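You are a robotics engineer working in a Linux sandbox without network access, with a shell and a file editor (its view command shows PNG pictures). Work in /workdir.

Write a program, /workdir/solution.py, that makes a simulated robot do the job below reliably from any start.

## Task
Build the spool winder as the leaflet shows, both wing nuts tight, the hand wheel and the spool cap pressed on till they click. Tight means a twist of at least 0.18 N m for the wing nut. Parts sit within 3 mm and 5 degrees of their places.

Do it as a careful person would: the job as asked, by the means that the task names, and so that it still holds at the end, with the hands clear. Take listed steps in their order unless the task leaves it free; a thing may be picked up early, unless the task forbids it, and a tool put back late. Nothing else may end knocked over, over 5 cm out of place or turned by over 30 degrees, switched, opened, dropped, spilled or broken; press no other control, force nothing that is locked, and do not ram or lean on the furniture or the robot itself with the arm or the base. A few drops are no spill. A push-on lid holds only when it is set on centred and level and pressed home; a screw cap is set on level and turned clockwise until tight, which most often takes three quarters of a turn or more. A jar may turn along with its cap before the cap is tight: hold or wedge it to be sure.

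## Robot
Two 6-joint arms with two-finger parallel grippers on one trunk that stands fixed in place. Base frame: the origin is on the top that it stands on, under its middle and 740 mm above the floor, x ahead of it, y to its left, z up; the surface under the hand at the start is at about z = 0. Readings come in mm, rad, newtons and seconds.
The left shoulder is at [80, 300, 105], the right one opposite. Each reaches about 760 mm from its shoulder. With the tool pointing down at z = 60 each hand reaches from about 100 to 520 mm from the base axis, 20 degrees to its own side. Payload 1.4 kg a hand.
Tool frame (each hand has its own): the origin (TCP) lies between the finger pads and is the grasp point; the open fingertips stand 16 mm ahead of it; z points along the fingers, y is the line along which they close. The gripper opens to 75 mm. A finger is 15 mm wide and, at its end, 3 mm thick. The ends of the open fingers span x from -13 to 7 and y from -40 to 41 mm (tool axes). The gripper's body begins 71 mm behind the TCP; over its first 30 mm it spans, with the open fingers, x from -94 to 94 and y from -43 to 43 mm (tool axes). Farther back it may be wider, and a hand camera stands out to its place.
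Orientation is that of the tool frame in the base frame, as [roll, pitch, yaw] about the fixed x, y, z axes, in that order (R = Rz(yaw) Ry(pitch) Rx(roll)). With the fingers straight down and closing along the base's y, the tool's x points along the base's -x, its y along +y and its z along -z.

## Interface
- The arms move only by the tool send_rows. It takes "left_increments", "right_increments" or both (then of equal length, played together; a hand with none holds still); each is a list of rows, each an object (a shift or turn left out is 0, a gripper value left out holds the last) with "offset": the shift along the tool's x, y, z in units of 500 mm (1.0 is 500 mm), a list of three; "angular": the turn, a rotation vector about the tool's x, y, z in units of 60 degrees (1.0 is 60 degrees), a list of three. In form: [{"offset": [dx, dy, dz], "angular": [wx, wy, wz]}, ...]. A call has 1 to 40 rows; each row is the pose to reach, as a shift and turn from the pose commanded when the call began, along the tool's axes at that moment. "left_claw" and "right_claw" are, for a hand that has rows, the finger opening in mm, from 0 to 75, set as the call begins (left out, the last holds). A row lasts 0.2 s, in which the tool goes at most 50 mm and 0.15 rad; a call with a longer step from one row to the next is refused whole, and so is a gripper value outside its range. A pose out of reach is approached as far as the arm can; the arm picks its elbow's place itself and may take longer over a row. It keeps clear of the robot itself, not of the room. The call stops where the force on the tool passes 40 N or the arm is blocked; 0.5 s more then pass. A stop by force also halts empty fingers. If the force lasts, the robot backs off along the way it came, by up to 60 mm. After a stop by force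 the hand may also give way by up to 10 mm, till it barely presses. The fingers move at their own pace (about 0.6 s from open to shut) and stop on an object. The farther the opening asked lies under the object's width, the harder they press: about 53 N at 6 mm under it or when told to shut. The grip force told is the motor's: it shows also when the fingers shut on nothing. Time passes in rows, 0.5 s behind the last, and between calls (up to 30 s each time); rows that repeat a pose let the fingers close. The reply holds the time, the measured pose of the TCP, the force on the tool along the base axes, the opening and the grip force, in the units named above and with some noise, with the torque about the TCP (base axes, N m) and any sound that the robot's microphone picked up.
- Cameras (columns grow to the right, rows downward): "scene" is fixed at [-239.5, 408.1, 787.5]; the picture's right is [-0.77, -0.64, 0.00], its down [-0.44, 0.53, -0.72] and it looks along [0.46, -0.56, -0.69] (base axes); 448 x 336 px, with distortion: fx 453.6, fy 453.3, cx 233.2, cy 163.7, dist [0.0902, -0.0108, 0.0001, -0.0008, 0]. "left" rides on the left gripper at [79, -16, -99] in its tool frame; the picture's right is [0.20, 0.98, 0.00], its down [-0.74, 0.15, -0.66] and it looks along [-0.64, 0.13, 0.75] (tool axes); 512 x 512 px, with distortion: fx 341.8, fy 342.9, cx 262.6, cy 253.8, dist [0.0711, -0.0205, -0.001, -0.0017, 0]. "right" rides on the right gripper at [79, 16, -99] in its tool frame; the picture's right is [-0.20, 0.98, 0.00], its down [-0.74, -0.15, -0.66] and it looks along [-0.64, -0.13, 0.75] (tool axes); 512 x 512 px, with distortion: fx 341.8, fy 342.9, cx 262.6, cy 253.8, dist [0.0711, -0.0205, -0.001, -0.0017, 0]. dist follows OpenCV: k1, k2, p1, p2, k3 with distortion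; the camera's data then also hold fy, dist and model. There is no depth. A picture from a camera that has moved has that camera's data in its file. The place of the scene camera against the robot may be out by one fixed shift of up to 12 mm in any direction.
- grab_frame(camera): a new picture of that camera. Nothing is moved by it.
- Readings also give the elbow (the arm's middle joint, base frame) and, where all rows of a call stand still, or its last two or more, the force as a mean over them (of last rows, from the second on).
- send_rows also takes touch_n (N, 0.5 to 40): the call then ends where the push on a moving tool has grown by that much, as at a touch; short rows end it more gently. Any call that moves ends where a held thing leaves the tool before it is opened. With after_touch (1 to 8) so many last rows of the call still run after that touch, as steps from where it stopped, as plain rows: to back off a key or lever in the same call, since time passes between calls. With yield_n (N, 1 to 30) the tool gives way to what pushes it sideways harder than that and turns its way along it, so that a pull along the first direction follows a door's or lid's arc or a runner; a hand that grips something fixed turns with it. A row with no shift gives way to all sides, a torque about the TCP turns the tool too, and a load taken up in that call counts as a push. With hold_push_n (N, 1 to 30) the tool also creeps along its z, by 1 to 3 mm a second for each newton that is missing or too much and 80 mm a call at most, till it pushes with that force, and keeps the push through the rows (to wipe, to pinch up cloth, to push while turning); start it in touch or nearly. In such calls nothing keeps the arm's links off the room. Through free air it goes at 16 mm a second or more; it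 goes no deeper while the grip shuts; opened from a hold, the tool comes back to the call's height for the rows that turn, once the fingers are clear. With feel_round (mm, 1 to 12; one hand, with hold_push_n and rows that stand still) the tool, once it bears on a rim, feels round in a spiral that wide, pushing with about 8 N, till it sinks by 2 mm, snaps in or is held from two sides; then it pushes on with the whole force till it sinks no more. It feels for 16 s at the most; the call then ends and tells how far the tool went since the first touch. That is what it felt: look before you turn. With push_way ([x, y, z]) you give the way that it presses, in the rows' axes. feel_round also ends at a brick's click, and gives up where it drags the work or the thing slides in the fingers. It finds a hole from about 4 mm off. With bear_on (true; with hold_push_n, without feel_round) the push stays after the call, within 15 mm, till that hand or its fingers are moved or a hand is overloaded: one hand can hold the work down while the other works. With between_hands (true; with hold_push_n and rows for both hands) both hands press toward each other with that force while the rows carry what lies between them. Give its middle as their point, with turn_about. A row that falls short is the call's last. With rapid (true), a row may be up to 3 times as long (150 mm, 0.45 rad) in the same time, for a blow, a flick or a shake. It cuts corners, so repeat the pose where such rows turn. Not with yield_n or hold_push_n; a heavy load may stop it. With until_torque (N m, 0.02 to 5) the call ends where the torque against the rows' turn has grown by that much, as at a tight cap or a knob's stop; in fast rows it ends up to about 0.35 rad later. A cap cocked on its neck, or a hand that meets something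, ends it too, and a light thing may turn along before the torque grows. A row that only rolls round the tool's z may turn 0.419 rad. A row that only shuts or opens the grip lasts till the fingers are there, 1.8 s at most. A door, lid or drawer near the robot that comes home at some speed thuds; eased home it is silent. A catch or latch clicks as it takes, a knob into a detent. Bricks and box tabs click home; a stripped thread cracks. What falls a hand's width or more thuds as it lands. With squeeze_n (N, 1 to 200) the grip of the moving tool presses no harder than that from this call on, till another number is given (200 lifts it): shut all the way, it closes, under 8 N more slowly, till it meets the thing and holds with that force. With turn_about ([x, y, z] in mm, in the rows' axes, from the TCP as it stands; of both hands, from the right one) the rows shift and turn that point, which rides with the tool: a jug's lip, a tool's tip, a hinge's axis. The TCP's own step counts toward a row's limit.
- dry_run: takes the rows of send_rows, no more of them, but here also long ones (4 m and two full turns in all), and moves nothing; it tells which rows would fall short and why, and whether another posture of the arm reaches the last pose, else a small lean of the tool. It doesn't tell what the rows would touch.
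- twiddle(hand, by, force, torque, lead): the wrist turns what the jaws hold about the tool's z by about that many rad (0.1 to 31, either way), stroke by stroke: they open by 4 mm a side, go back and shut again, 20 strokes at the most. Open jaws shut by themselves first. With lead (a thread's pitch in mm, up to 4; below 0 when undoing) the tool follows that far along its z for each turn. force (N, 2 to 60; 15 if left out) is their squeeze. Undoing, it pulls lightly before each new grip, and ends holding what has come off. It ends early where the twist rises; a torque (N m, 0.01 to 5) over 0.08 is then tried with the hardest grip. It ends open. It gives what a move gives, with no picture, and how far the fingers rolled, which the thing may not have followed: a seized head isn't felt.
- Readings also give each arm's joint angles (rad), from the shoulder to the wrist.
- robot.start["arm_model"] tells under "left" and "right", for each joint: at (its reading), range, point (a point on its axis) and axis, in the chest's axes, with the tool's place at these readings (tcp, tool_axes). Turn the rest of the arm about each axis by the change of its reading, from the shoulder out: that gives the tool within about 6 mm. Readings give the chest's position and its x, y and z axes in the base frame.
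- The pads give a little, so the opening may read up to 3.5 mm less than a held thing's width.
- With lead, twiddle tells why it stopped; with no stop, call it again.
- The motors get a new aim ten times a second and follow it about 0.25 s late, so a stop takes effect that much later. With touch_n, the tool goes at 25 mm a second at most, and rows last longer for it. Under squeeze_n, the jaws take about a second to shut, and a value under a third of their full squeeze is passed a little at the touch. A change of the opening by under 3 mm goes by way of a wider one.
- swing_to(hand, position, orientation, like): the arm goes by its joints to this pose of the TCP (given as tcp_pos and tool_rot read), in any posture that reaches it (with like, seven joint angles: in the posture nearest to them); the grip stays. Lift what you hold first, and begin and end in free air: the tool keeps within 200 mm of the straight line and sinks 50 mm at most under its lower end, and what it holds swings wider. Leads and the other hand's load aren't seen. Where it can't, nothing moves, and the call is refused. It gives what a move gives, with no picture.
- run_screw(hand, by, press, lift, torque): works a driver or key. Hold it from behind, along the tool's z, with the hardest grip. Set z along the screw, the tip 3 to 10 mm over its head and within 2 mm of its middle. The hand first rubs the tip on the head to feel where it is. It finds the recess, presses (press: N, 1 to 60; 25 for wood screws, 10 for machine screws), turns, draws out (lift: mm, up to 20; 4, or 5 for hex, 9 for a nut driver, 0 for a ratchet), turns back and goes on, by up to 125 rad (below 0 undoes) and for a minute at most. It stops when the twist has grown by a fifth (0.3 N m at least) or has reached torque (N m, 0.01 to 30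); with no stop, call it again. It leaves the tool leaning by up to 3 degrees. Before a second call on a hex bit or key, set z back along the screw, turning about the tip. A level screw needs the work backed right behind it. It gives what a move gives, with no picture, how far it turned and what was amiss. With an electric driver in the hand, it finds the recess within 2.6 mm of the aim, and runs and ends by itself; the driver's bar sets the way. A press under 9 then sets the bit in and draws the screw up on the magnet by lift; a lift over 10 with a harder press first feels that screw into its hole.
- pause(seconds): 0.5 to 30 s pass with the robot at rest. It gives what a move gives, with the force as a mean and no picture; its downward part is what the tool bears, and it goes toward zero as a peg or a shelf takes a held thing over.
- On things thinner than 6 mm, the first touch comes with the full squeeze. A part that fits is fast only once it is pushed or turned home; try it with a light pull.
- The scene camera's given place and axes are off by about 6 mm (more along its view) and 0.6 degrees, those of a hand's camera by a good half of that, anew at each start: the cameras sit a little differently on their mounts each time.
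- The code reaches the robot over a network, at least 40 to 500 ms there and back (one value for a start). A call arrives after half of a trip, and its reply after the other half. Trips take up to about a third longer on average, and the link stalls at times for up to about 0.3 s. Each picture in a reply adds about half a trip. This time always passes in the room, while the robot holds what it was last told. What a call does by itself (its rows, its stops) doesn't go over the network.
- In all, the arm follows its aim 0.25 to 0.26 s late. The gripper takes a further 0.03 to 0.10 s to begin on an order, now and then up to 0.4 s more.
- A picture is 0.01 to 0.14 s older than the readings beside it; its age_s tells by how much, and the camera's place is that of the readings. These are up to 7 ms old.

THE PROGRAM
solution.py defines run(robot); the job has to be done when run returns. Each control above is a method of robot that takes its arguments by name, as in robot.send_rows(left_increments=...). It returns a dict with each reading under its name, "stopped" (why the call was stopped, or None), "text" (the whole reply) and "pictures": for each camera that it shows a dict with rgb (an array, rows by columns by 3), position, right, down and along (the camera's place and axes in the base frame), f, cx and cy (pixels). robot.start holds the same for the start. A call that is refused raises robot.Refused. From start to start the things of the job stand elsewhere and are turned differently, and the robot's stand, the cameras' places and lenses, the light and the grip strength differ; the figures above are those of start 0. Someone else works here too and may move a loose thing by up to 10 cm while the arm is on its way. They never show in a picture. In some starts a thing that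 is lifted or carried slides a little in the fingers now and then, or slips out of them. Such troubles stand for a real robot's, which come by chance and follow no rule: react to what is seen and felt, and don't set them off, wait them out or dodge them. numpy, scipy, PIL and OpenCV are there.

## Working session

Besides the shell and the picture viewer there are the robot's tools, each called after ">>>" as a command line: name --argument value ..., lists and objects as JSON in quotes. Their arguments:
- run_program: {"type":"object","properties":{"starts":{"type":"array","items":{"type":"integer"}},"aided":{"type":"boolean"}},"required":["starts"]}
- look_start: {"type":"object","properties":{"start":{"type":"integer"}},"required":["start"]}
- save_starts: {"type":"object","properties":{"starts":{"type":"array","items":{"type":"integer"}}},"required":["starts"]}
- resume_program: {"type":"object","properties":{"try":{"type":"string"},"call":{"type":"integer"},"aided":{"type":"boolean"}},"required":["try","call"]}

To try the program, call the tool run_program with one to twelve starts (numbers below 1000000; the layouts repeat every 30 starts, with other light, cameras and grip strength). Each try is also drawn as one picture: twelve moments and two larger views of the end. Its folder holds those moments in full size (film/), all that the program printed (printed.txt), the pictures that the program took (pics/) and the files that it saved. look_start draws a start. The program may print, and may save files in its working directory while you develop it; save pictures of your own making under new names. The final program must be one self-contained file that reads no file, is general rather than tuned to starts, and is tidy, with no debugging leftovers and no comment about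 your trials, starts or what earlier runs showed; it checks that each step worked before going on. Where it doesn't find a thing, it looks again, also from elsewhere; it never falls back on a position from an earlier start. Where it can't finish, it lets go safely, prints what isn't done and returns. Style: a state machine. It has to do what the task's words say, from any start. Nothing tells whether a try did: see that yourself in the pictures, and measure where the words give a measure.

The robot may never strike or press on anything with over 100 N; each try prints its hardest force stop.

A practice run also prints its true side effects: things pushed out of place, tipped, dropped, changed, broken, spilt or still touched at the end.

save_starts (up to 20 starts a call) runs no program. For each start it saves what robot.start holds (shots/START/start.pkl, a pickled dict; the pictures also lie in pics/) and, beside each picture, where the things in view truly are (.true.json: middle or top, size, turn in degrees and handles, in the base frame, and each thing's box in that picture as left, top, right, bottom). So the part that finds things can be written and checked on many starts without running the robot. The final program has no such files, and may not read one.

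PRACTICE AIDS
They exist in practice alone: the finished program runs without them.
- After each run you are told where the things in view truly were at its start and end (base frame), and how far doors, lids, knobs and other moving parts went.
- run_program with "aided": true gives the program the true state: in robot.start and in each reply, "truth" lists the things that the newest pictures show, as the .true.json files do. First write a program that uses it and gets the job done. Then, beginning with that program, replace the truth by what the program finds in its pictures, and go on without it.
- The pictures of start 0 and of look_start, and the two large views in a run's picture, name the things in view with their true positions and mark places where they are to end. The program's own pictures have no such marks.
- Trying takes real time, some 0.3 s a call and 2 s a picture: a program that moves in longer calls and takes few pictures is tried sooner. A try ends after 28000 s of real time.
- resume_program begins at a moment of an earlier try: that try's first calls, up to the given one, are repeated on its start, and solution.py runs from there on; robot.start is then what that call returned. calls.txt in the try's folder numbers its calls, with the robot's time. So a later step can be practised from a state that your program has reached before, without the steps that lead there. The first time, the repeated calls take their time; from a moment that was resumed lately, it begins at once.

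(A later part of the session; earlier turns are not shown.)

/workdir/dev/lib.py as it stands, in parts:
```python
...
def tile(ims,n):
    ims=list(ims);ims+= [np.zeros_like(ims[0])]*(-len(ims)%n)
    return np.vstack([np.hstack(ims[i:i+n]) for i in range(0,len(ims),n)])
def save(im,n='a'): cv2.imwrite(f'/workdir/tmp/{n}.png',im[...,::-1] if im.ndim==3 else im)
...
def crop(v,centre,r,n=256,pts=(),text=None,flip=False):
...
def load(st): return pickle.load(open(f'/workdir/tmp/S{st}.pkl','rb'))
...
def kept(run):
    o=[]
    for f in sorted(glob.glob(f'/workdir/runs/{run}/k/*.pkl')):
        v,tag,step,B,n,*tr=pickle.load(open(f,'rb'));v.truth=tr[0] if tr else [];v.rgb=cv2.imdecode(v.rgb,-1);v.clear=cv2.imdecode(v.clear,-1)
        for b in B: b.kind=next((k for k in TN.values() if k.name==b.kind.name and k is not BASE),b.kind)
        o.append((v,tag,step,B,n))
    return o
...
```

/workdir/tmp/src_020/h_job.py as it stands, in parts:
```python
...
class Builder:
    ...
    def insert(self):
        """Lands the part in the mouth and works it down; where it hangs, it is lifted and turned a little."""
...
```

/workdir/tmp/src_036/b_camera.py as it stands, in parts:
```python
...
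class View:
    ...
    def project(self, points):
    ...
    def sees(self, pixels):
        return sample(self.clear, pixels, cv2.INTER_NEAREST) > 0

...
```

```bash
cd /workdir && cat src/e_arm.py; cat src/c_shapes.py
```

```text
# ---------------------------------------------------------------- moving an arm

STIFFNESS = np.array([80, 80, 80, 10, 10, 10]) * 1e3
FRICTION_LAG = np.array([5, 12, 10, 7, 8, 8]) * 1e-3
SHAKE = np.array([14, 24, -22, 22, 22, 22]) * 1e-3
WRIST = np.array([0, 0, 0, 1, 1, 0])
KEEP_OUT = Body(Kind("mast and arm feet", "", (
    disc(52, 0, 56), disc(32, 0, 102), disc(17, 0, 700, x=-19),
    *(Solid(35, 103, 0, 0, 65, *root[:2]) for root in ROOT.values()))), np.eye(4))
# How far the robot keeps the fingers, palm, camera and wrist motor from that, and from the axis of the upper arm.
BERTH = np.array([(0, 56), (-4, 41), (15, 68), (30, 0)])


class Setback(Exception):
    """A step did not go as planned."""


class NoWay(Setback):
    """A motion could not be planned, and nothing has moved."""


def grip(yaw, tilt=0.0, cant=0.0):
    """Tool axes that lean forward by the tilt; the line between the fingers is off level by the cant."""
    return rz(yaw) @ rx(cant) @ ry(-tilt) @ DOWN


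def around(hand, radius, bearing, z, tilt=0.0, yaw=0.0):
    """Tool pose about the foot of an arm; angles in degrees, positive towards the other arm."""
    bearing, yaw = -SIDE[hand] * bearing * DEG, -SIDE[hand] * yaw * DEG
    return pose(grip(bearing + yaw, tilt * DEG), ROOT[hand] + rz(bearing) @ (radius, 0, z))


@lru_cache(maxsize=None)
def hand_points(opening):
    """Points on the skin of the fingers, of their heels, and of the palm and camera, in the tool frame."""
    fingers = [(x, side * (opening / 2 + y), z)
               for z in (16, 8, 0, -8, -16, -22, -28, -36, -47, -62)
               for x in np.linspace(6.5, 0.92 * z - 21, 7 if z < 8 else 3)
               for y in (0, np.interp(z, (-62, -16, 16), (30, 9, 3))) for side in (1, -1)]
    heels = [(x, y * (opening / 2 + 10), -52) for x in (-80, -92) for y in np.linspace(-1, 1, 7)]
    palm = [(x, y, z) for y in np.linspace(-44, 44, 7)
            for x, z in [(x, -71) for x in range(-94, 30, 15)] + [(50, -95), (72, -105), (90, -87), (106, -105),
                                                                  (-94, -101), (-80, -166), (-80, -240)]]
    return np.array(fingers), np.array(heels), np.array(palm, float)


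class Arm:
    """One arm. Its joints stick, so it leads them when it moves and shakes them out when it stops."""

    def __init__(self, robot, hand):
        self.robot, self.hand, self.model = robot, hand, ArmModel(hand)
        self.clicked = False
        self.take(robot.start)
        self.aim, self.adrift = self.q, True

    def take(self, reply):
        self.reply, self.q = self.listen(reply), read_joints(reply, self.hand)

    def listen(self, reply):
        self.clicked |= any(sound in reply["text"] for sound in ("snap", "click"))
        return reply

    @property
    def tool(self):
        return self.model.tool(self.q)

    @property
    def opening(self):
        return self.reply[self.hand + "_gripper_width"]

    @property
    def twist(self):
        """Torque in N m with which the tool is held back from turning clockwise."""
        return self.reply[self.hand + "_torque"][2]

    def margin(self, tool):
        q = self.model.joints(tool)
        return -1.0 if q is None else min((q - JOINT_LOW).min(), (JOINT_HIGH - q).min())

    def joints(self, tool):
        if self.margin(tool) < -0.05:
            raise NoWay("a pose is out of reach")
        return self.model.joints(tool)

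    def own_clearance(self, q, opening):
        """About how much nearer to its own body the robot would let the hand come."""
        fingers, heels, palm = hand_points(round(opening))
        groups = fingers, np.vstack([heels, palm[palm[:, 0] < 40]]), [(88, -20 * SIDE[self.hand], -118)]
        berth, least = np.repeat(BERTH, [*map(len, groups), 1], 0), np.inf
        for angles, slack in ((q, 0), (q + self.model.errors[:6], 10)):
            frames = shift(*ROOT[self.hand]) @ links(self.hand, angles)
            points = np.vstack([apply(frames[-1] @ FLANGE_TO_TOOL, np.vstack(groups)), apply(frames[3], (62, 0, -74))])
            local = apply(inverse(frames[1]), points) + (10, 0, 0)
            gaps = np.c_[KEEP_OUT.distance(points), norm(local - np.clip(local[:, 2:], 0, 264) * UP)] - berth
            least = min(least, gaps.min() + slack, norm(points[:, :2] - ROOT[self.hand][:2] * (1, -1)).min() - 100)
        return least

    def swing(self, q):
        """Goes to joint angles outright, which also settles any doubt about the present aim."""
        target = forward(self.hand, q)
        try:
            self.take(self.robot.swing_to(
                hand=self.hand, position=target[:3, 3].tolist(), like=np.insert(q, 2, 0).tolist(),
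                orientation=Rotation.from_matrix(target[:3, :3]).as_euler("xyz").tolist()))
            self.aim, self.adrift = q, False
        except self.robot.Refused:
            self.play([q, q])

    def rows(self, path):
        """Joint angles as rows, whose rotation vectors run on smoothly beyond half a turn."""
        rows, turn = [], np.zeros(3)
        for step in inverse(forward(self.hand, self.aim)) @ [forward(self.hand, q) for q in path]:
            ways = rotvec(step) - np.outer((0, 2 * np.pi), unit(rotvec(step)))
            turn = ways[norm(ways - turn).argmin()]
            rows.append({"offset": (step[:3, 3] / 500).tolist(), "angular": (turn / (60 * DEG)).tolist()})
        return {self.hand + "_increments": rows}

    def permitted(self, path):
        """The path without the small swerves round its end that would take the hand too near the robot."""
        if min(self.own_clearance(q, self.opening) for q in path) < 25:
            short = re.findall(r"short: row ([\d, ]+)", self.listen(self.robot.dry_run(**self.rows(path)))["text"])
            for row in map(int, re.findall(r"\d+", " ".join(short))):
                if row == len(path) or np.abs(path[row - 1] - path[-1]).max() > 0.06:
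                    raise NoWay("the hand would meet the robot's own body")
                path[row - 1] = path[-1]
            if short: trace('  permitted', short, len(path))  # DEV
        return path

    def play(self, waypoints, **options):
        """Runs through joint angles, one row each unless a step is too long for that."""
        path = [self.aim]
        for q in np.clip(waypoints, JOINT_LOW + 0.01, JOINT_HIGH - 0.01):
            speeds = np.array([jacobian(self.hand, at) @ (q - path[-1]) for at in np.linspace(path[-1], q, 3)])
            count = int(max(norm(speeds[:, :3]).max() / 44, norm(speeds[:, 3:]).max() / 0.135)) + 1
            path.extend(np.linspace(path[-1], q, count + 1)[1:])
        for piece in np.array_split(path[1:], (len(path) + 38) // 40):
            self.take(self.robot.send_rows(**self.rows(self.permitted(piece)), **options))
            if self.reply["stopped"] or "out of reach" in self.reply["text"]:
                self.aim, self.adrift = self.q, True
                raise Setback(self.reply["stopped"] or "the arm fell short")
            self.aim = piece[-1]
            self.adrift |= self.own_clearance(self.aim, self.opening) < 6

    def set_fingers(self, opening):
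        self.play([self.aim] * 2, **{self.hand + "_claw": float(np.clip(opening, 0, FULLY_OPEN))})

    def lift(self, height, step):
        """Raises the tool straight up, by the height or by as much of it as it can."""
        for z in np.linspace(height, 0, 5, endpoint=False):
            if self.margin(shift(z=z) @ self.tool) > 0.04:
                with suppress(NoWay):
                    return self.play(self.line(shift(z=z) @ self.tool, step))

    def follow(self, tools, lead=1.0):
        """Joint angles through tool poses after the first, each led by the lag that friction will take back."""
        path = np.array([self.joints(tool) for tool in tools])
        return list(path[1:] + lead * FRICTION_LAG * np.clip(np.diff(path, axis=0) * (len(path) - 1) / 0.006, -1, 1))

    def line(self, target, step=20.0, start=None, lead=1.0):
        start = self.tool if start is None else start
        way, turn = target[:3, 3] - start[:3, 3], rotvec(target[:3, :3] @ start[:3, :3].T)
        count = int(max(norm(way) / step, norm(turn) / 0.12)) + 1
        return self.follow([pose(rot(turn * t) @ start[:3, :3], start[:3, 3] + way * t)
                            for t in np.linspace(0, 1, count + 1)], lead)

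    def shake(self, q, which=1, rows=10):
        """A dying shake, after which the joints rest at their aim and not beside it."""
        return [q + which * SHAKE * size * (-1) ** i for i, size in enumerate(np.linspace(1, 0.2, rows))] + [q]

    def go(self, target, step=20.0):
        self.play(self.line(target, step) + self.shake(self.joints(target), 0.85, 8))

    def bearing_down(self, q, force):
        """The aim with which the arm, held up at these joint angles, presses straight down."""
        return q - force * jacobian(self.hand, q + self.model.errors[:6])[2] / STIFFNESS

    def look(self):
        picture = self.listen(self.robot.grab_frame(camera=self.hand))["pictures"][self.hand]
        return View(picture, self.hand, self.q, self.opening).locate(self.model)


# ---------------------------------------------------------------- the parts


@dataclass(frozen=True)
class Solid:
    """An upright prism over a rounded rectangle; a bore is only its mouth, at `top`."""
    half_x: float
    half_y: float
    corner: float
    bottom: float
    top: float
    x: float = 0.0
    y: float = 0.0
    chamfer: float = 0.0
    colour: str = ""
    bore: bool = False
    crisp: bool = True

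    def outside(self, points):
        """Distance of points from the outline, seen from above; negative inside."""
        gap = np.abs(points[..., :2] - (self.x, self.y)) - (self.half_x - self.corner, self.half_y - self.corner)
        dx, dy = gap[..., 0], gap[..., 1]
        return np.hypot(np.maximum(dx, 0), np.maximum(dy, 0)) + np.minimum(np.maximum(dx, dy), 0) - self.corner

    def distance(self, points):
        return np.maximum(self.outside(points), np.maximum(points[..., 2] - self.top, self.bottom - points[..., 2]))

    @lru_cache(maxsize=None)
    def outline(self):
        """Points round the outline at z = 0, and their outward normals."""
        points, normals = [], []
        inner = np.array([self.half_x - self.corner, self.half_y - self.corner, 0])
        count = int(np.clip(1.3 * self.corner, 5, 16)) if self.corner > 1.5 else 0
        corners = [inner * signs for signs in ((1, 1, 0), (-1, 1, 0), (-1, -1, 0), (1, -1, 0), (1, 1, 0))]
        for quarter in range(4):
            for i in range(count):
                normals.append(rz((quarter + (i + 0.5) / count) * np.pi / 2)[:, 0])
                points.append(corners[quarter] + self.corner * normals[-1])
            side = corners[quarter + 1] - corners[quarter]
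            steps = int(2.5 * np.sqrt(norm(side)))
            for i in range(steps):
                normals.append(rz((quarter + 1) * np.pi / 2)[:, 0])
                points.append(corners[quarter] + self.corner * normals[-1] + side * (i + 0.5) / steps)
        return np.array(points) + (self.x, self.y, 0), np.array(normals)


def disc(radius, bottom, top, **more):
    return Solid(radius, radius, radius, bottom, top, **more)


def bore(radius, level, x=0.0, y=0.0):
    return disc(radius, level, level, x=x, y=y, bore=True)


@dataclass(frozen=True, eq=False)
class Kind:
    name: str
    colour: str
    solids: tuple
    period: float = 0.0     # turn after which it looks the same; 0 if it is round
    teeth: int = 0

    @cached_property
    def height(self):
        return max(solid.top for solid in self.solids)

    @cached_property
    def radius(self):
        return max(norm(solid.outline()[0]).max() for solid in self.solids)

    @cached_property
    def skin(self):
        """Points round the lower and upper rims of its solids."""
        return np.vstack([solid.outline()[0][::3] + level * UP
                          for solid in self.solids if not solid.bore for level in (solid.bottom, solid.top)])


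PLATE, ROW = 14.0, 18.0
AXLE_X, STUD_X, POST_Y = (-56.0, -16.0, 18.0, 52.0), (-100.0, 100.0), -38.0
HOLDER_X, SPARE_HOLE_X = (-31.0, 1.0, 33.0, 65.0), -65.0

BASE = Kind("base", "slate", (
    Solid(114.8, 53.8, 6, 0, PLATE), bore(5.05, PLATE, 0, POST_Y), *(bore(4.05, PLATE, x, ROW) for x in AXLE_X),
    *(disc(2.8, PLATE, 44.8, x=x, y=ROW, chamfer=0.9, colour="steel") for x in STUD_X)), period=2 * np.pi)
LETTERING = Solid(34, 3.5, 0, PLATE, PLATE, -65, -40.5)
HOLDER = Kind("axle holder", "white", (
    Solid(82.9, 15.9, 4, 0, 14), bore(5.45, 14, SPARE_HOLE_X), *(bore(4.5, 14, x) for x in HOLDER_X)), period=np.pi)
AXLE = Kind("axle", "steel", (disc(3.95, 0, 34, chamfer=1),))
CRANK = Kind("crank gear", "red", (
    disc(27.5, 0, 10, crisp=False), disc(6.9, 10, 25), Solid(4.6, 4.6, 0, 25, 36, chamfer=0.4)),
    period=np.pi / 2, teeth=26)
SMALL_IDLER = Kind("small idler", "yellow", (
    disc(15.5, 0, 10, crisp=False), disc(8.1, 10.2, 14.7, chamfer=0.4), bore(4.3, 14.7), bore(4.3, 0)), teeth=14)
LARGE_IDLER = Kind("large idler", "green", (
    disc(21.5, 0, 10, crisp=False), disc(8.1, 10.2, 14.7, chamfer=0.4), bore(4.3, 14.7), bore(4.3, 0)), teeth=20)
SPINDLE = Kind("spindle gear", "blue", (
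    disc(15.5, 0, 10, crisp=False), disc(6.9, 10, 58.8, chamfer=1), disc(4, 58.8, 66.7, chamfer=1)), teeth=14)
PILLAR = Kind("pillar", "white", (disc(8, 0, 15.5, chamfer=0.4), bore(3.3, 15.5)))
BRIDGE = Kind("bridge", "white", (
    Solid(110.7, 12.85, 4, 0, 7.9), *(bore(3.35, 7.9, x) for x in STUD_X),
    *(bore(r, 7.9, x) for r, x in zip((7.6, 4.6, 4.6, 7.6), AXLE_X)),
    Solid(3, 9, 0, 7, 7.91, x=-79, colour="red", crisp=False)), period=2 * np.pi)
NUT = Kind("wing nut", "steel", (
    disc(6.9, 0, 7, chamfer=1.3), bore(3.35, 7), bore(3.35, 0),
    *(Solid(half, 1.6, 0, low, high, x=side * x, crisp=False) for side in (-1, 1)
      for half, low, high, x in ((2, 3, 7, 9), (3, 7, 11, 10.6), (2.4, 11, 15.5, 12.9)))), period=np.pi)
COLLAR = Kind("collar", "orange", (disc(18, 0, 7.5, chamfer=0.4), bore(7.55, 7.5)))
WHEEL = Kind("hand wheel", "dark", (
    disc(28.1, 11.5, 18.8, chamfer=0.6), disc(12, 0, 11.5, crisp=False),
    disc(6.25, 18.8, 41, x=19, chamfer=1, colour="red"),
    *(bore(5.5, 18.8, 18 * np.cos(a), 18 * np.sin(a)) for a in np.arange(1, 6) * np.pi / 3)), period=2 * np.pi)
SPOOL = Kind("spool", "purple", (
    disc(28.9, 24.2, 25.8, chamfer=0.3), disc(28.9, 0, 1.6), disc(15, 1.6, 24.2, crisp=False), bore(7.6, 25.8)))
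CAP = Kind("spool cap", "blue", (disc(12.8, 0, 13, chamfer=1.1), bore(4.3, 0)))
POST = Kind("guide post", "green", (
    disc(7.9, 9.8, 47, chamfer=0.4), disc(4.7, 0, 9.8), disc(2.95, 47, 64, chamfer=0.8, colour="steel")))
ROLLER = Kind("guide roller", "yellow", (disc(11, 0, 13.5, chamfer=0.4), bore(3.3, 13.5)))


@dataclass(frozen=True)
class Fall:
    """How a part may lie after a fall, and its width at the level where the fingers then take it.

    `rests` gives, for each lean in degrees, a lean at which it can be let go to come to rest more upright.
    """
    rests: dict
    width: float
    level: float
    roll: float = 0.0


FALLS = {AXLE: Fall({90: 0}, 8, 25), CRANK: Fall({131: 50}, 55, 5), SPINDLE: Fall({100: 15}, 14, 27),
         SMALL_IDLER: Fall({90: 20, 180: 92}, 31, 5), LARGE_IDLER: Fall({90: 20, 180: 91}, 43, 5),
         PILLAR: Fall({90: 12}, 16, 8), NUT: Fall({90: 8, 123: 37}, 30, 13, np.pi / 2), COLLAR: Fall({90: 20}, 36, 4),
         WHEEL: Fall({152: 58}, 56, 15, np.pi), SPOOL: Fall({90: 20}, 58, 22), CAP: Fall({90: 15, 180: 93}, 26, 7),
         POST: Fall({90: 0}, 16, 30), ROLLER: Fall({90: 15}, 22, 7)}


def leans_of(kind):
    """The leans, in degrees, at which a thing can rest on the bench."""
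    return (0, *FALLS[kind].rests) if kind in FALLS else (0,)


@lru_cache(maxsize=None)
def lying(kind, lean):
    """The frame of a part that leans towards x by so many degrees and touches the bench, its middle over the origin."""
    if not lean:
        return np.eye(4)
    axes = ry(lean * DEG) @ rz(FALLS[kind].roll)
    return pose(axes, (-kind.height / 2 * axes[0, 2], 0, -(kind.skin @ axes[2]).min()))


@dataclass(eq=False)
class Body:
    """A thing in the room; its frame has the origin under its middle and z up its axis."""
    kind: Kind
    frame: np.ndarray

    @property
    def place(self):
        return self.frame[:3, 3]

    @property
    def middle(self):
        return apply(self.frame, self.kind.height / 2 * UP)

    @property
    def lean(self):
        return min(leans_of(self.kind), key=lambda lean: abs(np.cos(lean * DEG) - self.frame[2, 2]))

    @property
    def floor(self):
        """The level of what it rests on: the bench or the plate of the base."""
        return PLATE * (apply(self.frame, self.kind.skin)[:, 2].min() > PLATE / 2)

    def turned(self, turn, pivot):
        return Body(self.kind, pose(rz(turn), pivot) @ shift(*-pivot) @ self.frame)

    def distance(self, points):
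        local = apply(inverse(self.frame), points)
        return np.min([solid.distance(local) for solid in self.kind.solids if not solid.bore], 0)

    def hides(self, points, eye, margin):
        """Which points are behind this body, grown by the margin."""
        inward = inverse(self.frame)
        points, eye = apply(inward, points), apply(inward, eye)
        hidden = np.zeros(len(points), bool)
        rise = eye[2] - points[:, 2] + 1e-9
        for solid in self.kind.solids:
            if not solid.bore:
                enter = np.clip((solid.bottom - margin - points[:, 2]) / rise, 0, 1)
                leave = np.clip((solid.top + margin - solid.chamfer * (margin < 0) - points[:, 2]) / rise, 0, 1)
                way = eye[:2] - points[:, :2]
                nearest = (((solid.x, solid.y) - points[:, :2]) * way).sum(1) / ((way * way).sum(1) + 1e-9)
                nearest = np.clip(nearest, np.minimum(enter, leave), np.maximum(enter, leave))
                crossing = points[:, :2] + np.array([enter, nearest, leave])[..., None] * way
                hidden |= (enter != leave) & (solid.outside(crossing).min(0) < margin)
        return hidden

    def edges(self, eye):
        """Points and directions of the edges that face the eye."""
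        eye = apply(inverse(self.frame), eye)
        points, tangents = [], []
        for solid in self.kind.solids:
            if not solid.crisp:
                continue
            rim, normals = solid.outline()
            along = np.cross(UP, normals)
            facing = ((eye - rim) * normals).sum(1)
            inset = np.where(facing > 0, 1, facing + eye[2] - solid.top < 0)[:, None] * solid.chamfer
            points.append(rim - inset * normals + (solid.top - solid.chamfer + inset) * UP)
            tangents.append(along)
            if solid.bore:
                continue
            front = facing * (solid.top - solid.bottom) > 1.2 * norm(eye - rim)
            points.append(rim[front] + solid.bottom * UP)
            tangents.append(along[front])
            towards = (eye - (solid.x, solid.y, 0)) * (1, 1, 0)
            if solid.corner == solid.half_x and norm(towards) > 1.5 * solid.corner:
                count = int(0.7 * (solid.top - solid.bottom) * norm(towards) / norm(eye))
                levels = np.linspace(solid.bottom, solid.top - solid.chamfer, count + 2)[1:-1, None] * UP
                for angle in np.arccos(solid.corner / norm(towards)) * np.array([1, -1]):
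                    points.append((solid.x, solid.y, 0) + solid.corner * rz(angle) @ unit(towards) + levels)
                    tangents.append(np.tile(np.sign(angle) * UP, (count, 1)))
        return apply(self.frame, np.vstack(points)), np.vstack(tangents) @ self.frame[:3, :3].T


def visible(view, points, body, others):
    seen = view.sees(view.project(points)) & ~body.hides(points, view.eye, -0.3)
    sight = unit(body.place - view.eye)
    for other in others:
        size = body.kind.radius + body.kind.height + other.kind.radius + other.kind.height
        if norm(np.cross(other.place - view.eye, sight)) < size:
            seen &= ~other.hides(points, view.eye, 1.0) | (other.distance(points) < 1.0)
    return seen


def fit(view, body, spread, others=(), axes=np.eye(3), search=np.zeros((1, 3))):
    """Moves a body's frame onto its edges in a picture; also gives the share of edges that were found.

    It first takes the best of the shifts in `search`; `spread` tells how far it may then
    shift along, and turn about, each of the given axes.
    """
    image = view.light()
    middle = apply(body.frame, min(body.kind.height / 2, 15) * UP)
    about = pose(axes, middle)
    stiffness = np.maximum(spread, 1e-6) ** -2.0
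    start, change, moved, share = np.zeros(6), np.zeros(6), body, 0.0
    for reach in (0, 3, 2, 2):
        points, tangents = moved.edges(view.eye)
        seen = visible(view, points, moved, others)
        if seen.sum() < 8:
            return body.frame, 0.0
        points = points[seen]
        pixels, normals = edge_normals(view, points, tangents[seen])
        push = ((view.project(points + 0.01 * np.eye(3)[:, None]) - pixels) * normals).sum(2).T / 0.01
        slopes = np.hstack([push @ axes, np.cross(points - middle, push) @ axes])
        if reach:
            offset, contrast = find_edges(image, pixels, normals, reach)
            trust = ramp(contrast, 0, 0.2) ** 2 / (1 + (2 * offset / reach) ** 2) ** 2
            change += np.linalg.solve((slopes.T * trust) @ slopes + np.diag(stiffness),
                                      slopes.T @ (trust * offset) - stiffness * change)
            share = np.mean((np.abs(offset) < 1.0) & (contrast > 0.08))
        else:
            offsets = search @ slopes[:, :3].T
            far = np.ceil(np.abs(offsets).max()) + 1
            profiles = np.tanh(edge_profiles(image, pixels, normals, far) / 0.4)
            support = profiles[np.arange(len(points)), np.round(2 * (offsets + far) + 1).astype(int)].mean(1)
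            start[:3] = search[np.argmax(support * (1 - 0.01 * norm(search)))]
        moved = Body(body.kind, about @ twist(start + change) @ inverse(about) @ body.frame)
    return moved.frame, share


def fit_held(view, body, resting, odds):
    """Like fit, for a body in the fingers; it is taken to have slid or swung there if that is better by `odds`."""
    axes = rz(yaw_of(view.tool @ pose(rz(np.pi / 2))) - np.pi / 2)
    spread = np.array([1, 0.4, 0.1 if resting else 0.4, 0.003, 0.006, 0.05 * (body.kind in (BRIDGE, WHEEL))])
    pads, search = pose(axes, apply(view.tool, 10 * UP)), np.outer(np.arange(-5, 5.1, 0.5), (1, 0, 0))
    still = fit(view, body, spread, axes=axes, search=search)
    spread[4] = 0.04
    if not resting:
        spread[[0, 2]], search = (0.3, 2), np.outer(np.arange(1, -np.clip(body.kind.height / 2.5, 5, 15), -0.5), UP)
    swung = max((fit(view, Body(body.kind, pads @ pose(ry(angle)) @ inverse(pads) @ body.frame), spread,
                     axes=axes, search=search) for angle in np.array([0, -5, 5, -10, 10, -15, 15]) * DEG),
                key=lambda result: result[1])
    return swung if swung[1] > still[1] + odds else still


def track(view, body, pivot, others):
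    """Like fit, for a large flat body that may also have slid a little or turned about a pivot."""
    spread = (2, 2, 0.4, 0.001, 0.001, 0.01)
    best = fit(view, body, spread, others, search=shifts_within(3, 0.5))
    for turn in sorted(np.arange(-12, 12.1, 1.5) * DEG, key=abs):
        if best[1] < 0.6:
            turned = body.turned(turn, pivot)
            turned.frame, _ = fit(view, turned, spread, others, search=shifts_within(10, 1))
            best = max(best, fit(view, turned, spread, others), key=lambda result: result[1])
    return best


def joined(whole, kind, seat):
    """The kind that results when a part is added at a seat; what can turn is taken as a blurred disc."""
    solids = []
    for solid in kind.solids:
        if solid.bore and not solid.top:
            continue
        if kind is not BRIDGE and not solid.corner:
            solid = disc(norm(solid.outline()[0]).max(), solid.bottom, solid.top, crisp=False)
        x, y, z = apply(seat, (solid.x, solid.y, 0))
        solids.append(replace(solid, x=x, y=y, bottom=solid.bottom + z, top=solid.top + z,
                              colour=solid.colour or kind.colour))
    return replace(whole, solids=whole.solids + tuple(solids))
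```

```bash
cd /workdir && cat dev/lib.py dev/harness.py; ls runs/038_start103 | head -30; cat tmp/q9.py
```

```text
import os,glob,pickle,time,sys
os.environ.setdefault('OPENBLAS_NUM_THREADS','1')
for _f in sorted(glob.glob('/workdir/src/*.py')): exec(compile(open(_f).read(),_f,'exec'))
np.set_printoptions(precision=2,suppress=True,linewidth=190)
def pics(d): return [l for l in pickle.load(open(f'/workdir/runs/{d}/log.pkl','rb')) if l['kind']=='pic']
def toview(l): return View(l['pic'],l['hand'],read_joints(l['r'],l['hand']),l['r'][l['hand']+'_gripper_width'])
def tile(ims,n):
    ims=list(ims);ims+= [np.zeros_like(ims[0])]*(-len(ims)%n)
    return np.vstack([np.hstack(ims[i:i+n]) for i in range(0,len(ims),n)])
def save(im,n='a'): cv2.imwrite(f'/workdir/tmp/{n}.png',im[...,::-1] if im.ndim==3 else im)
def truth(L):
    th={}
    for l in L:
        for t in l.get('truth') or []: th[(t['name'],tuple(t.get('centre',t.get('top'))))]=t
    return list(th.values())
def crop(v,centre,r,n=256,pts=(),text=None,flip=False):
    c=v.project(np.array(centre,float)) if len(centre)==3 else np.array(centre,float);k=n/2/r
    im=cv2.warpAffine(np.clip(v.colours()*230,0,255).astype('u1'),np.array([[1/k,0,c[0]-r],[0,1/k,c[1]-r]]),(n,n),flags=cv2.INTER_CUBIC|cv2.WARP_INVERSE_MAP)
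    for P,col in zip(pts,[(0,255,0),(255,0,255),(0,255,255),(255,0,0)]):
        for u in (P-c+r)*k:
            if np.abs(u).max()<3000: cv2.circle(im,tuple(np.round(u*8).astype(int)),6,col,-1,cv2.LINE_AA,3)
    if flip: im=np.ascontiguousarray(im[::-1,::-1])
    if text: cv2.putText(im,text,(2,12),0,.42,(0,0,0),3,cv2.LINE_AA);cv2.putText(im,text,(2,12),0,.42,(255,255,255),1,cv2.LINE_AA)
    return im
def load(st): return pickle.load(open(f'/workdir/tmp/S{st}.pkl','rb'))
TN={'winder base':BASE,'axle holder':HOLDER,'steel axle':AXLE,'crank gear':CRANK,'small idler gear':SMALL_IDLER,'large idler gear':LARGE_IDLER,'spindle gear':SPINDLE,'winder pillar':PILLAR,'winder bridge':BRIDGE,'wing nut':NUT,'spool collar':COLLAR,'hand wheel':WHEEL,'empty sample spool':SPOOL,'spool cap':CAP,'guide post':POST,'guide roller':ROLLER}
def tbodies(T,A=np.eye(4)): return [Body(TN[t['name']],A@upright(*t['centre'][:2],t['foot_top_z'][0],t['yaw']*DEG)) for t in T if t['name'] in TN]
def overlay(v,b,n=256,others=(),text=None,r=None,more=()):
    pts=[]
    for bb in (b,*more):
        P,_=bb.edges(v.eye);pts.append(v.project(P[visible(v,P,bb,[o for o in others if o is not bb])]))
    c=apply(b.frame,b.kind.height/2*UP)
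    return crop(v,c,r or max(b.kind.radius,b.kind.height/2.4)*1.35*342/norm(v.eye-c),n,pts,text)
def kept(run):
    o=[]
    for f in sorted(glob.glob(f'/workdir/runs/{run}/k/*.pkl')):
        v,tag,step,B,n,*tr=pickle.load(open(f,'rb'));v.truth=tr[0] if tr else [];v.rgb=cv2.imdecode(v.rgb,-1);v.clear=cv2.imdecode(v.clear,-1)
        for b in B: b.kind=next((k for k in TN.values() if k.name==b.kind.name and k is not BASE),b.kind)
        o.append((v,tag,step,B,n))
    return o
def trace(*a): pass
def keep(*a): pass
def keep_survey(*a): pass
def surveyed(run):
    V,M=pickle.load(open(f'/workdir/runs/{run}/survey.pkl','rb'))
    for v in V: v.rgb=cv2.imdecode(v.rgb,-1);v.clear=cv2.imdecode(v.clear,-1)
    return V,M
"""dev wrapper: logs, checkpoints, resume, cached surveys"""
import sys,os,pickle,traceback,time,copy,io,glob
sys.path.insert(0,'/workdir/dev')
import lib
from lib import *
cv2.setNumThreads(1)
Room.foreign=np.zeros(ground_grid(BENCH_AREA).shape[:2],"u1")
KINDS={k.name:k for k in vars(lib).values() if isinstance(k,Kind)}
def fixkind(k): return KINDS.get(k.name,k) if k.name!='base' or len(k.solids)==len(BASE.solids) else k
class Proxy:
    def __init__(s,r): s.r=r;s.n=0;s.start=r.start;s.Refused=r.Refused;s.t=r.start['t'];s.truth=[];s.tbase=None
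    def __getattr__(s,k):
        f=getattr(s.r,k)
        def g(**kw):
            if time.time()>s.end: raise SystemExit('wall limit')
            s.n+=1;o=f(**kw);s.t=o.get('t',s.t)
            if o.get('truth'):
                s.truth=o['truth'];s.tbase=next((t for t in s.truth if t['name']=='winder base'),s.tbase)
            extra=[l for l in o['text'].split('\n') if l and not l.startswith(('t:','left_','right_','chest')) and 'joints allow' not in l] if k not in('grab_frame','dry_run') else []
            if extra or o['stopped']: lib.trace('  !!',k,o['stopped'],extra)
            return o
        return g
def dump(b):
    d=dict(b.__dict__);d.pop('robot',0);del d['troubles'];d['todo']=(len(b.todo),b.todo[0].turns if b.todo else None);d['arm']=b.arm.hand;d['arms']=[{k:v for k,v in a.__dict__.items() if k not in('robot','reply')} for a in b.arms]
    return {k:(('state',v.__name__) if hasattr(v,'__self__') else v) for k,v in d.items()}
def restore(b,d):
    d=dict(d)
    for a,s in zip(b.arms,d.pop('arms')): a.__dict__.update(s)
    if 'holding' not in d: d['holding']=True;d['todo']=(d['todo'],LEAFLET[-d['todo']].turns)
    b.__dict__.update({k:(getattr(b,v[1]) if isinstance(v,tuple) and v and isinstance(v[0],str) and v[0]=='state' else v) for k,v in d.items()})
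    b.todo=list(LEAFLET[len(LEAFLET)-d['todo'][0]:]);b.arm=next(a for a in b.arms if a.hand==d['arm'])
    if b.todo and not b.todo[0].turns: b.todo[0]=replace(b.todo[0],turns=d['todo'][1])
    for x in b.room.bodies+[v for v in d.values() if isinstance(v,Body)]: x.kind=fixkind(x.kind)
def start_no(): return int(os.getcwd().split('start')[-1].split('_')[0])
def packed(view):
    v=copy.copy(view);v.rgb=cv2.imencode('.png',view.rgb)[1];v.clear=cv2.imencode('.png',view.clear)[1];return v
def main(robot,cached=False,until=-1,hook=None,limit=40):
    out=open('out.txt','w',buffering=1);R=Proxy(robot);os.makedirs('k',exist_ok=True);cnt=[0];T0=time.time();R.end=T0+60*limit
    lib.trace=lambda *a:print('%4d %5.0f'%(R.n,R.t),*a,file=out)
    def keep(view,tag,*bodies):
        pickle.dump((packed(view),tag,len(LEAFLET)-len(b.todo),[Body(x.kind,x.frame) for x in bodies],R.n,R.truth),open('k/%03d.pkl'%cnt[0],'wb'));cnt[0]+=1
        if R.tbase and tag in('hand','seat','square','slipped'):
            B=upright(*R.tbase['centre'][:2],0,R.tbase['yaw']*DEG)@b.step.frame(0);kind=CRANK if tag=='square' else b.step.kind
            c=[t for t in R.truth if TN.get(t['name']) is kind]
            if c:
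                t=min(c,key=lambda t:norm(np.array(t['centre'])-(bodies[0].place if bodies else view.tool[:3,3])))
                lib.trace('      TRUE',apply(inverse(B),(*t['centre'][:2],t['foot_top_z'][0])),'yaw',wrap(t['yaw']-R.tbase['yaw'],360),'tilt',t['tilt'],'| mine',apply(inverse(b.base.frame@b.step.frame(0)),bodies[0].place) if bodies else '')
    lib.keep=keep
    lib.keep_survey=lambda views,models:pickle.dump(([packed(v) for v in views],models),open('survey.pkl','wb'))
    b=lib.Builder(R);b.robot=R;b.setbacks=0;state=b.survey;st=start_no()
    if robot.start['t']>1:
        c=[(round(abs(float(f.split('_t')[-1][:-4])-robot.start['t']),1),-os.path.getmtime(f),f) for f in glob.glob(f'/workdir/runs/*_start{st}/cp_*.pkl')+glob.glob(f'/workdir/runs/*_start{st}_*/cp_*.pkl')]
        f=min(c)[2];name,R.n,d=pickle.load(open(f,'rb'));restore(b,d);state=getattr(b,name);lib.trace('resumed',f,min(c)[0])
    elif cached and st<12:
        M=pickle.load(open('/workdir/tmp/models.pkl','rb'))[st];b.room=pickle.load(open(f'/workdir/tmp/R{st}.pkl','rb'))
        for x in b.room.bodies: x.kind=fixkind(x.kind)
        for a in b.arms: a.model=M[a.hand];a.swing(backward(a.hand,around(a.hand,*PARKED)))
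        b.base=next(x for x in b.room.bodies if x.kind is BASE);state=b.choose
    try:
        while state and len(b.todo)>until:
            if b.room and state.__name__ in('choose','align','tighten','straddle','recover'): pickle.dump((state.__name__,R.n,dump(b)),open('cp_%02d_%s_c%d_t%.1f.pkl'%(len(LEAFLET)-len(b.todo),state.__name__,R.n,R.t),'wb'))
            if hook: state=hook(b,state)
            if state: state=b.advance(state)
    except SystemExit as e: lib.trace('ABORT',e)
    except Exception: lib.trace('CRASH',traceback.format_exc())
    lib.trace('END todo',len(b.todo),'cpu %.0f wall %.0f'%(time.process_time(),time.time()-T0));print('left',len(b.todo))
calls.txt
cp_00_align_c82_t102.7.pkl
cp_00_choose_c74_t55.1.pkl
cp_01_choose_c94_t119.7.pkl
cp_01_recover_c107_t136.7.pkl
cp_01_recover_c255_t389.4.pkl
cp_01_recover_c403_t675.3.pkl
cp_01_recover_c551_t959.8.pkl
cp_01_recover_c699_t1242.1.pkl
film
film.png
k
out.txt
pics
printed.txt
solution.py
survey.pkl
import sys;sys.path.insert(0,'dev')
from harness import *
import lib
lib.trace=print
def builder(f):
    name,n,d=pickle.load(open(glob.glob(f)[0],'rb'))
    b=Builder.__new__(Builder);b.arms=[Arm.__new__(Arm) for _ in 'lr'];restore(b,d);return b
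if __name__=='__main__':
  for run,cp,n0,n1 in (('027_start13','*recover_c173*',173,199),('027_start3','*recover_c314*',314,337)):
    b=builder(f'runs/{run}/cp_{cp}');room=b.room;lost=b.part;room.put(lost,lost.frame)
    K=kept(run);V=[k[0] for k in K if n0<k[4]<=n1];print(len(V),[k[4] for k in K if n0<k[4]<=n1+20])
    t=time.time()
    F=take_stock(V,[lost.kind],room.others(lost)+ROBOT_PARTS,room.whereabouts(lost,b.base),[(0.,area_round(lost,130)),(PLATE,area_round(b.base,0))],leans_of(lost.kind))
    print(time.time()-t,[(f.middle,f.lean) for f in F])
    if F:
        for flip in (0,1):
            room.put(lost,F[0].turned(np.pi*flip,F[0].middle).frame);P=Planner(room,b.arms,lost)
            t=time.time();print(P.direct(lost.frame,b.ways_to_seat()).cost,P.detour(b.ways_to_seat()).cost,time.time()-t)
```

```bash
cd /workdir && cat > tmp/z1.py <<'E'
import sys;sys.path.insert(0,'dev')
from lib import *
for run in sys.argv[1:]:
    seen={}
    for f in sorted(glob.glob(f'/workdir/runs/{run}/k/*.pkl')):
        v,tag,step,B,n,tr=pickle.load(open(f,'rb'))
        for t in tr:
            if t['name'] in('steel axle','axle holder'):
                key=(t['name'],tuple(np.round(np.array(t['centre'])/3)*3),round(t['tilt']/5)*5)
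                seen.setdefault(key,[n,n,t]);seen[key][1]=n
    print(run)
    for k,(a,b,t) in seen.items(): print('  ',k[0],a,b,t['centre'],'tilt',t['tilt'],'yaw',t['yaw'])
E
python3 tmp/z1.py 038_start103 038_start108 038_start111 038_start94
```

```text
038_start103
   steel axle 78 78 [242.0, -179.0, 21.0] tilt 0 yaw -87.0
   steel axle 78 699 [243.0, -211.0, 21.0] tilt 0 yaw -87.0
   steel axle 78 699 [245.0, -243.0, 21.0] tilt 0 yaw -87.0
   steel axle 78 699 [247.0, -275.0, 21.0] tilt 0 yaw -87.0
   steel axle 83 83 [296.0, -29.0, 43.0] tilt 0 yaw -76.0
   steel axle 94 699 [296.0, -28.0, 21.0] tilt 0 yaw -76.0
038_start108
   steel axle 78 533 [269.0, -181.0, 21.0] tilt 0 yaw -89.0
   steel axle 78 575 [269.0, -213.0, 21.0] tilt 0 yaw -89.0
   steel axle 78 1165 [270.0, -245.0, 21.0] tilt 0 yaw -89.0
   steel axle 78 555 [270.0, -277.0, 21.0] tilt 0 yaw -89.0
   steel axle 538 538 [202.0, 42.0, 43.0] tilt 0 yaw -51.0
   steel axle 551 1173 [203.0, 44.0, 21.0] tilt 0 yaw -51.0
   steel axle 560 560 [243.0, 50.0, 47.0] tilt 0 yaw -36.0
   steel axle 571 1157 [242.0, 50.0, 21.0] tilt 0 yaw -36.0
   steel axle 587 1173 [268.0, -215.0, 21.0] tilt 0 yaw -89.0
038_start111
   steel axle 78 723 [268.0, -211.0, 21.0] tilt 0 yaw -94.0
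   steel axle 78 78 [266.0, -243.0, 21.0] tilt 0 yaw -94.0
   steel axle 78 125 [263.0, -275.0, 21.0] tilt 0 yaw -94.0
   steel axle 78 78 [261.0, -307.0, 21.0] tilt 0 yaw -94.0
   steel axle 86 105 [265.0, -243.0, 21.0] tilt 0 yaw -94.0
   steel axle 86 86 [320.0, 53.0, 42.0] tilt 1 yaw -45.0
   steel axle 101 723 [322.0, 54.0, 21.0] tilt 0 yaw -46.0
   steel axle 110 110 [321.0, 12.0, 44.0] tilt 0 yaw -61.0
   steel axle 121 723 [321.0, 14.0, 21.0] tilt 0 yaw -61.0
   steel axle 137 723 [262.0, -275.0, 21.0] tilt 0 yaw -94.0
038_start94
   steel axle 78 78 [259.0, -422.0, 21.0] tilt 0 yaw -88.0
   steel axle 78 237 [260.0, -454.0, 21.0] tilt 0 yaw -88.0
   steel axle 78 78 [261.0, -486.0, 21.0] tilt 0 yaw -88.0
   steel axle 90 257 [258.0, -389.0, 21.0] tilt 0 yaw -88.0
   steel axle 90 237 [259.0, -421.0, 21.0] tilt 0 yaw -88.0
   steel axle 90 560 [382.0, -536.0, 4.0] tilt 90 yaw -31.0
   axle holder 180 200 [260.0, -454.0, 7.0] tilt 0 yaw -88.0
   steel axle 242 242 [339.0, -163.0, 44.0] tilt 0 yaw -31.0
   steel axle 253 295 [339.0, -163.0, 21.0] tilt 0 yaw -30.0
   steel axle 257 277 [259.0, -453.0, 21.0] tilt 0 yaw -87.0
   steel axle 262 262 [338.0, -203.0, 44.0] tilt 0 yaw -45.0
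   steel axle 273 295 [339.0, -203.0, 21.0] tilt 0 yaw -45.0
   steel axle 282 282 [338.0, -237.0, 45.0] tilt 0 yaw -29.0
   steel axle 295 295 [339.0, -237.0, 21.0] tilt 0 yaw -29.0
   axle holder 308 560 [258.0, -454.0, 7.0] tilt 0 yaw -87.0
```

```bash
cd /workdir && sed -n 1,60p runs/038_start94/out.txt | cut -c1-160; echo; grep -n "" runs/038_start105/out.txt | sed -n '/ 341 /,$p' | cut -c1-170 | head -50
```

```text
  74    78 calibrated 0.32
  74    78 == axle right [ 259.76 -486.49    4.  ] lean 0 cost 0.3 tilt 10 10 turn -105 
  78   114 seen axle holder [ 1.16 -0.02 -0.  ] turn 0.2 0.98
  78   114 seen axle [0. 0. 0.] turn 0.0 0.73
  80   120 closed 6.5 off [ 0.75  0.73 -0.67]
  82   123 DROP axle 4 16 [ 284.98 -460.24  102.97]
  83   124   !! send_rows None ['heard: thud']
  84   126 SETBACK carry staged drop
 102   156       hit axle 90 [ 382.09 -538.75    3.9 ] 0.69 -3
 102   156       hit axle 90 [ 419.09 -270.25    3.9 ] 0.4 -3
 102   156       hit axle 90 [ 418.59 -367.75    3.9 ] 0.38 -2
 102   156       hit axle 0 [ 413.09 -405.75   17.  ] 0.36 -2
 102   156       hit axle 0 [ 276.59 -518.25   17.  ] 0.35 -1
 102   156       hit axle 0 [ 276.09 -519.25   17.  ] 0.35 -2
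 102   156       hit axle 90 [ 260.59 -378.25    3.9 ] 0.34 -3
 102   156       hit axle 90 [ 247.59 -384.75    3.9 ] 0.34 -3
 102   156       hit axle 0 [ 425.59 -360.25   17.  ] 0.34 -2
 102   156       hit axle 0 [ 413.59 -406.75   17.  ] 0.34 -2
 102   156       hit axle 0 [ 427.09 -360.75   17.  ] 0.33 -2
 102   156       hit axle 0 [ 424.09 -360.25   17.  ] 0.32 -2
 102   156       hit axle 90 [ 268.09 -321.75    3.9 ] 0.32 -2
 102   156       hit axle 90 [ 268.09 -283.25    3.9 ] 0.32 -2
 102   156       hit axle 90 [ 423.59 -410.25    3.9 ] 0.32 -2
 102   156       hit axle 0 [ 420.09 -360.25   17.  ] 0.32 -2
 102   156       hit axle 90 [ 268.09 -276.75    3.9 ] 0.32 -2
 102   156       hit axle 0 [ 410.09 -388.75   17.  ] 0.31 -2
 102   156       hit axle 0 [ 410.09 -389.25   17.  ] 0.3 -2
 102   156       hit axle 0 [ 339.18 -319.82   31.  ] 0.3 -1
 232   420       hit axle 90 [ 382.5 -537.5    3.9] 0.67 -3
 232   420       hit axle 0 [ 233.5 -145.5   17. ] 0.45 -3
 232   420       hit axle 90 [ 419.  -270.     3.9] 0.42 -3
 232   420       hit axle 90 [ 260.  -379.     3.9] 0.39 -3
 232   420       hit axle 0 [ 428. -361.   17.] 0.35 -2
 232   420       hit axle 0 [ 411.5 -406.    17. ] 0.35 -2
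 232   420       hit axle 0 [ 214.  -788.5   17. ] 0.35 252
 232   420       hit axle 90 [ 416.5 -102.     3.9] 0.34 -3
 232   420       hit axle 0 [ 414.  -406.5   17. ] 0.34 -2
 232   420       hit axle 0 [ 426.5 -361.    17. ] 0.33 -2
 232   420       hit axle 90 [ 269.  -319.5    3.9] 0.32 -3
 232   420       hit axle 90 [417.5 -67.5   3.9] 0.32 -2
 232   420       hit axle 90 [  92.5 -255.     3.9] 0.31 -2
 232   420 found axle [ 214.  -788.5    0. ] lean 0 moved [-106.54 -391.7    -4.  ]
 233   452 == axle right [ 259.22 -422.54    4.  ] lean 0 cost 0.3 tilt 10 10 turn -120 
 237   461 seen axle holder [ 0.17  1.01 -0.  ] turn 0.3 0.89
 237   461 seen axle [0. 0. 0.] turn 0.0 0.74
 239   467 closed 6.7 off [-0.31  0.03 -1.07]
 242   473    in hand [ 0.73  0.03 -0.14] [-0.01 -0.14  0.  ] 0.77
 242   473       TRUE [ 0.  0. 23.] yaw 59.0 tilt 0 | mine [-1.38  0.34 23.67]
 242   473    base [0.26 0.88 0.19] yaw 0.59 z 0.19 0.96
 244   477    base [ 0.26 -0.05  0.02] yaw -0.06 z 0.21 0.98
 244   477    miss [-1.68 -0.53  0.  ] gap 2.77
 246   481    base [-0.47  0.44  0.06] yaw 0.13 z 0.26 0.93
 246   481    miss [ 0.46 -0.21  0.  ] gap 2.79
 247   483 landed -3.35 [-0.6, -0.5, 0.2]
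 248   485    sunk [-0.26  0.4   0.09] [1.9, 0.6, 1.2]
 249   487    pressed 4 [ 0.04  0.46 -0.31] [0.1, 0.0, 4.6] False
 253   493    base [ 0.41 -0.73  0.17] yaw -0.08 z 0.43 0.91
 253   493    on seat [ 0.02  0.01 -0.01] 0.69
 253   493       TRUE [0. 0. 0.] yaw 60.0 tilt 0 | mine [ 0.02  0.01 -0.01]
 253   493 VERIFY axle -0.01

146: 341   721       hit axle 90 [ 362.58 -146.06    3.9 ] 0.73 36
147: 341   721       hit axle 90 [444.58  79.94   3.9 ] 0.38 -3
148: 341   721       hit axle 0 [ 356.08 -134.56   17.  ] 0.37 -3
149: 341   721       hit axle 0 [ 356.08 -135.56   17.  ] 0.36 -2
150: 341   721       hit axle 90 [294.08  99.94   3.9 ] 0.36 -1
151: 341   721       hit axle 90 [ 228.08 -177.56    3.9 ] 0.35 -2
152: 341   721       hit axle 90 [439.58 -97.06   3.9 ] 0.35 -3
153: 341   721       hit axle 90 [430.08 -85.06   3.9 ] 0.34 -2
154: 341   721       hit axle 0 [434.58  97.44  17.  ] 0.32 -1
155: 341   721       hit axle 90 [294.08  73.44   3.9 ] 0.3 -1
156: 341   721       hit axle 0 [ 242.08 -180.06   17.  ] 0.3 -3
157: 341   721       hit axle 0 [ 242.08 -180.06   17.  ] 0.3 -3
158: 341   721 found axle [ 370.03 -161.34    3.9 ] lean 90 moved [   9.5  -114.23   -0.45]
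159: 343   780 == axle left [ 370.03 -161.34    3.9 ] lean 90 cost 22.2 tilt 40 -50 turn 120 
160: 347   791 seen axle [-3.25  1.74 -0.  ] turn 2.9 0.81
161: 349   795 closed 6.4 off [ 1.19 -1.92  3.19]
162: 352   803    in hand [ 0.07 -0.31 -0.05] [ 0.01  0.06 -0.  ] 0.84
163: 352   803       TRUE [ 0.37  0.84 23.  ] yaw 105.0 tilt 177 | mine [ 1.37 -0.52 23.96]
164: 352   803    base [-0.51 -1.9  -0.11] yaw 0.17 z -0.30 0.94
165: 354   806    base [-0.01 -0.01 -0.09] yaw -0.07 z -0.39 0.93
166: 354   806    miss [-1.26  0.   -0.  ] gap 2.56
167: 356   810    base [0.68 0.35 0.01] yaw 0.13 z -0.39 0.96
168: 356   810    miss [-0.49  0.5   0.  ] gap 3.91
169: 358   813    base [-0.45 -0.36  0.1 ] yaw -0.05 z -0.30 0.91
170: 358   813    miss [ 0.28 -0.98  0.  ] gap 5.51
171: 360   816    base [ 0.1   0.21 -0.14] yaw -0.00 z -0.45 0.9
172: 360   816    miss [-0.26  0.46  0.  ] gap 5.69
173: 361   818 landed -0.33 [-2.2, 0.3, 1.5]
174: 362   819    sunk [-0.08 -0.13  9.78] [0.3, -0.8, 1.9]
175: 363   819    base [ 0.26 -0.33 -0.37] yaw 0.04 z -0.84 0.9
176: 363   819    in hand [ 0.01 -0.08 -0.15] [ 0.01 -0.01 -0.  ] 0.84
177: 363   819       TRUE [0.37 0.84 9.  ] yaw 106.0 tilt 178 | mine [-0.19 -0.3  10.  ]
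178: 363   819 SETBACK work_down the axle does not go down
179: 366   825 SETBACK carry a pose is out of reach
180: 367   827 SETBACK carry a pose is out of reach
181: 368   829 SETBACK carry a pose is out of reach
182: 369   832 SETBACK carry a pose is out of reach
183: 370   834 SETBACK carry a pose is out of reach
184: 371   836 SETBACK carry a pose is out of reach
185: 372   839 SETBACK carry a pose is out of reach
186: 373   840 SETBACK carry a pose is out of reach
187: 374   843 SETBACK carry a pose is out of reach
188: 375   845 SETBACK carry a pose is out of reach
189: 376   847 SETBACK carry a pose is out of reach
190: 377   850 SETBACK carry a pose is out of reach
191: 378   852 SETBACK carry a pose is out of reach
192: 379   854 SETBACK carry a pose is out of reach
193: 381   866 END todo 16 cpu 344 wall 1864
```

```bash
cd /workdir && cat > tmp/z2.py <<'E'
import sys;sys.path.insert(0,'dev')
from lib import *
K=kept('038_start94')
V=[k for k in K if 84<k[4]<=232]
P=np.array([382,-536,4.])
ims=[]
for v,tag,step,B,n in V:
    if v.sees(v.project(P[None]))[0]: ims.append(crop(v,P,70,256,text=f'{n} {v.hand}'))
print(len(ims))
save(tile(ims[:8],4))
E
python3 tmp/z2.py
```

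```text
7
```

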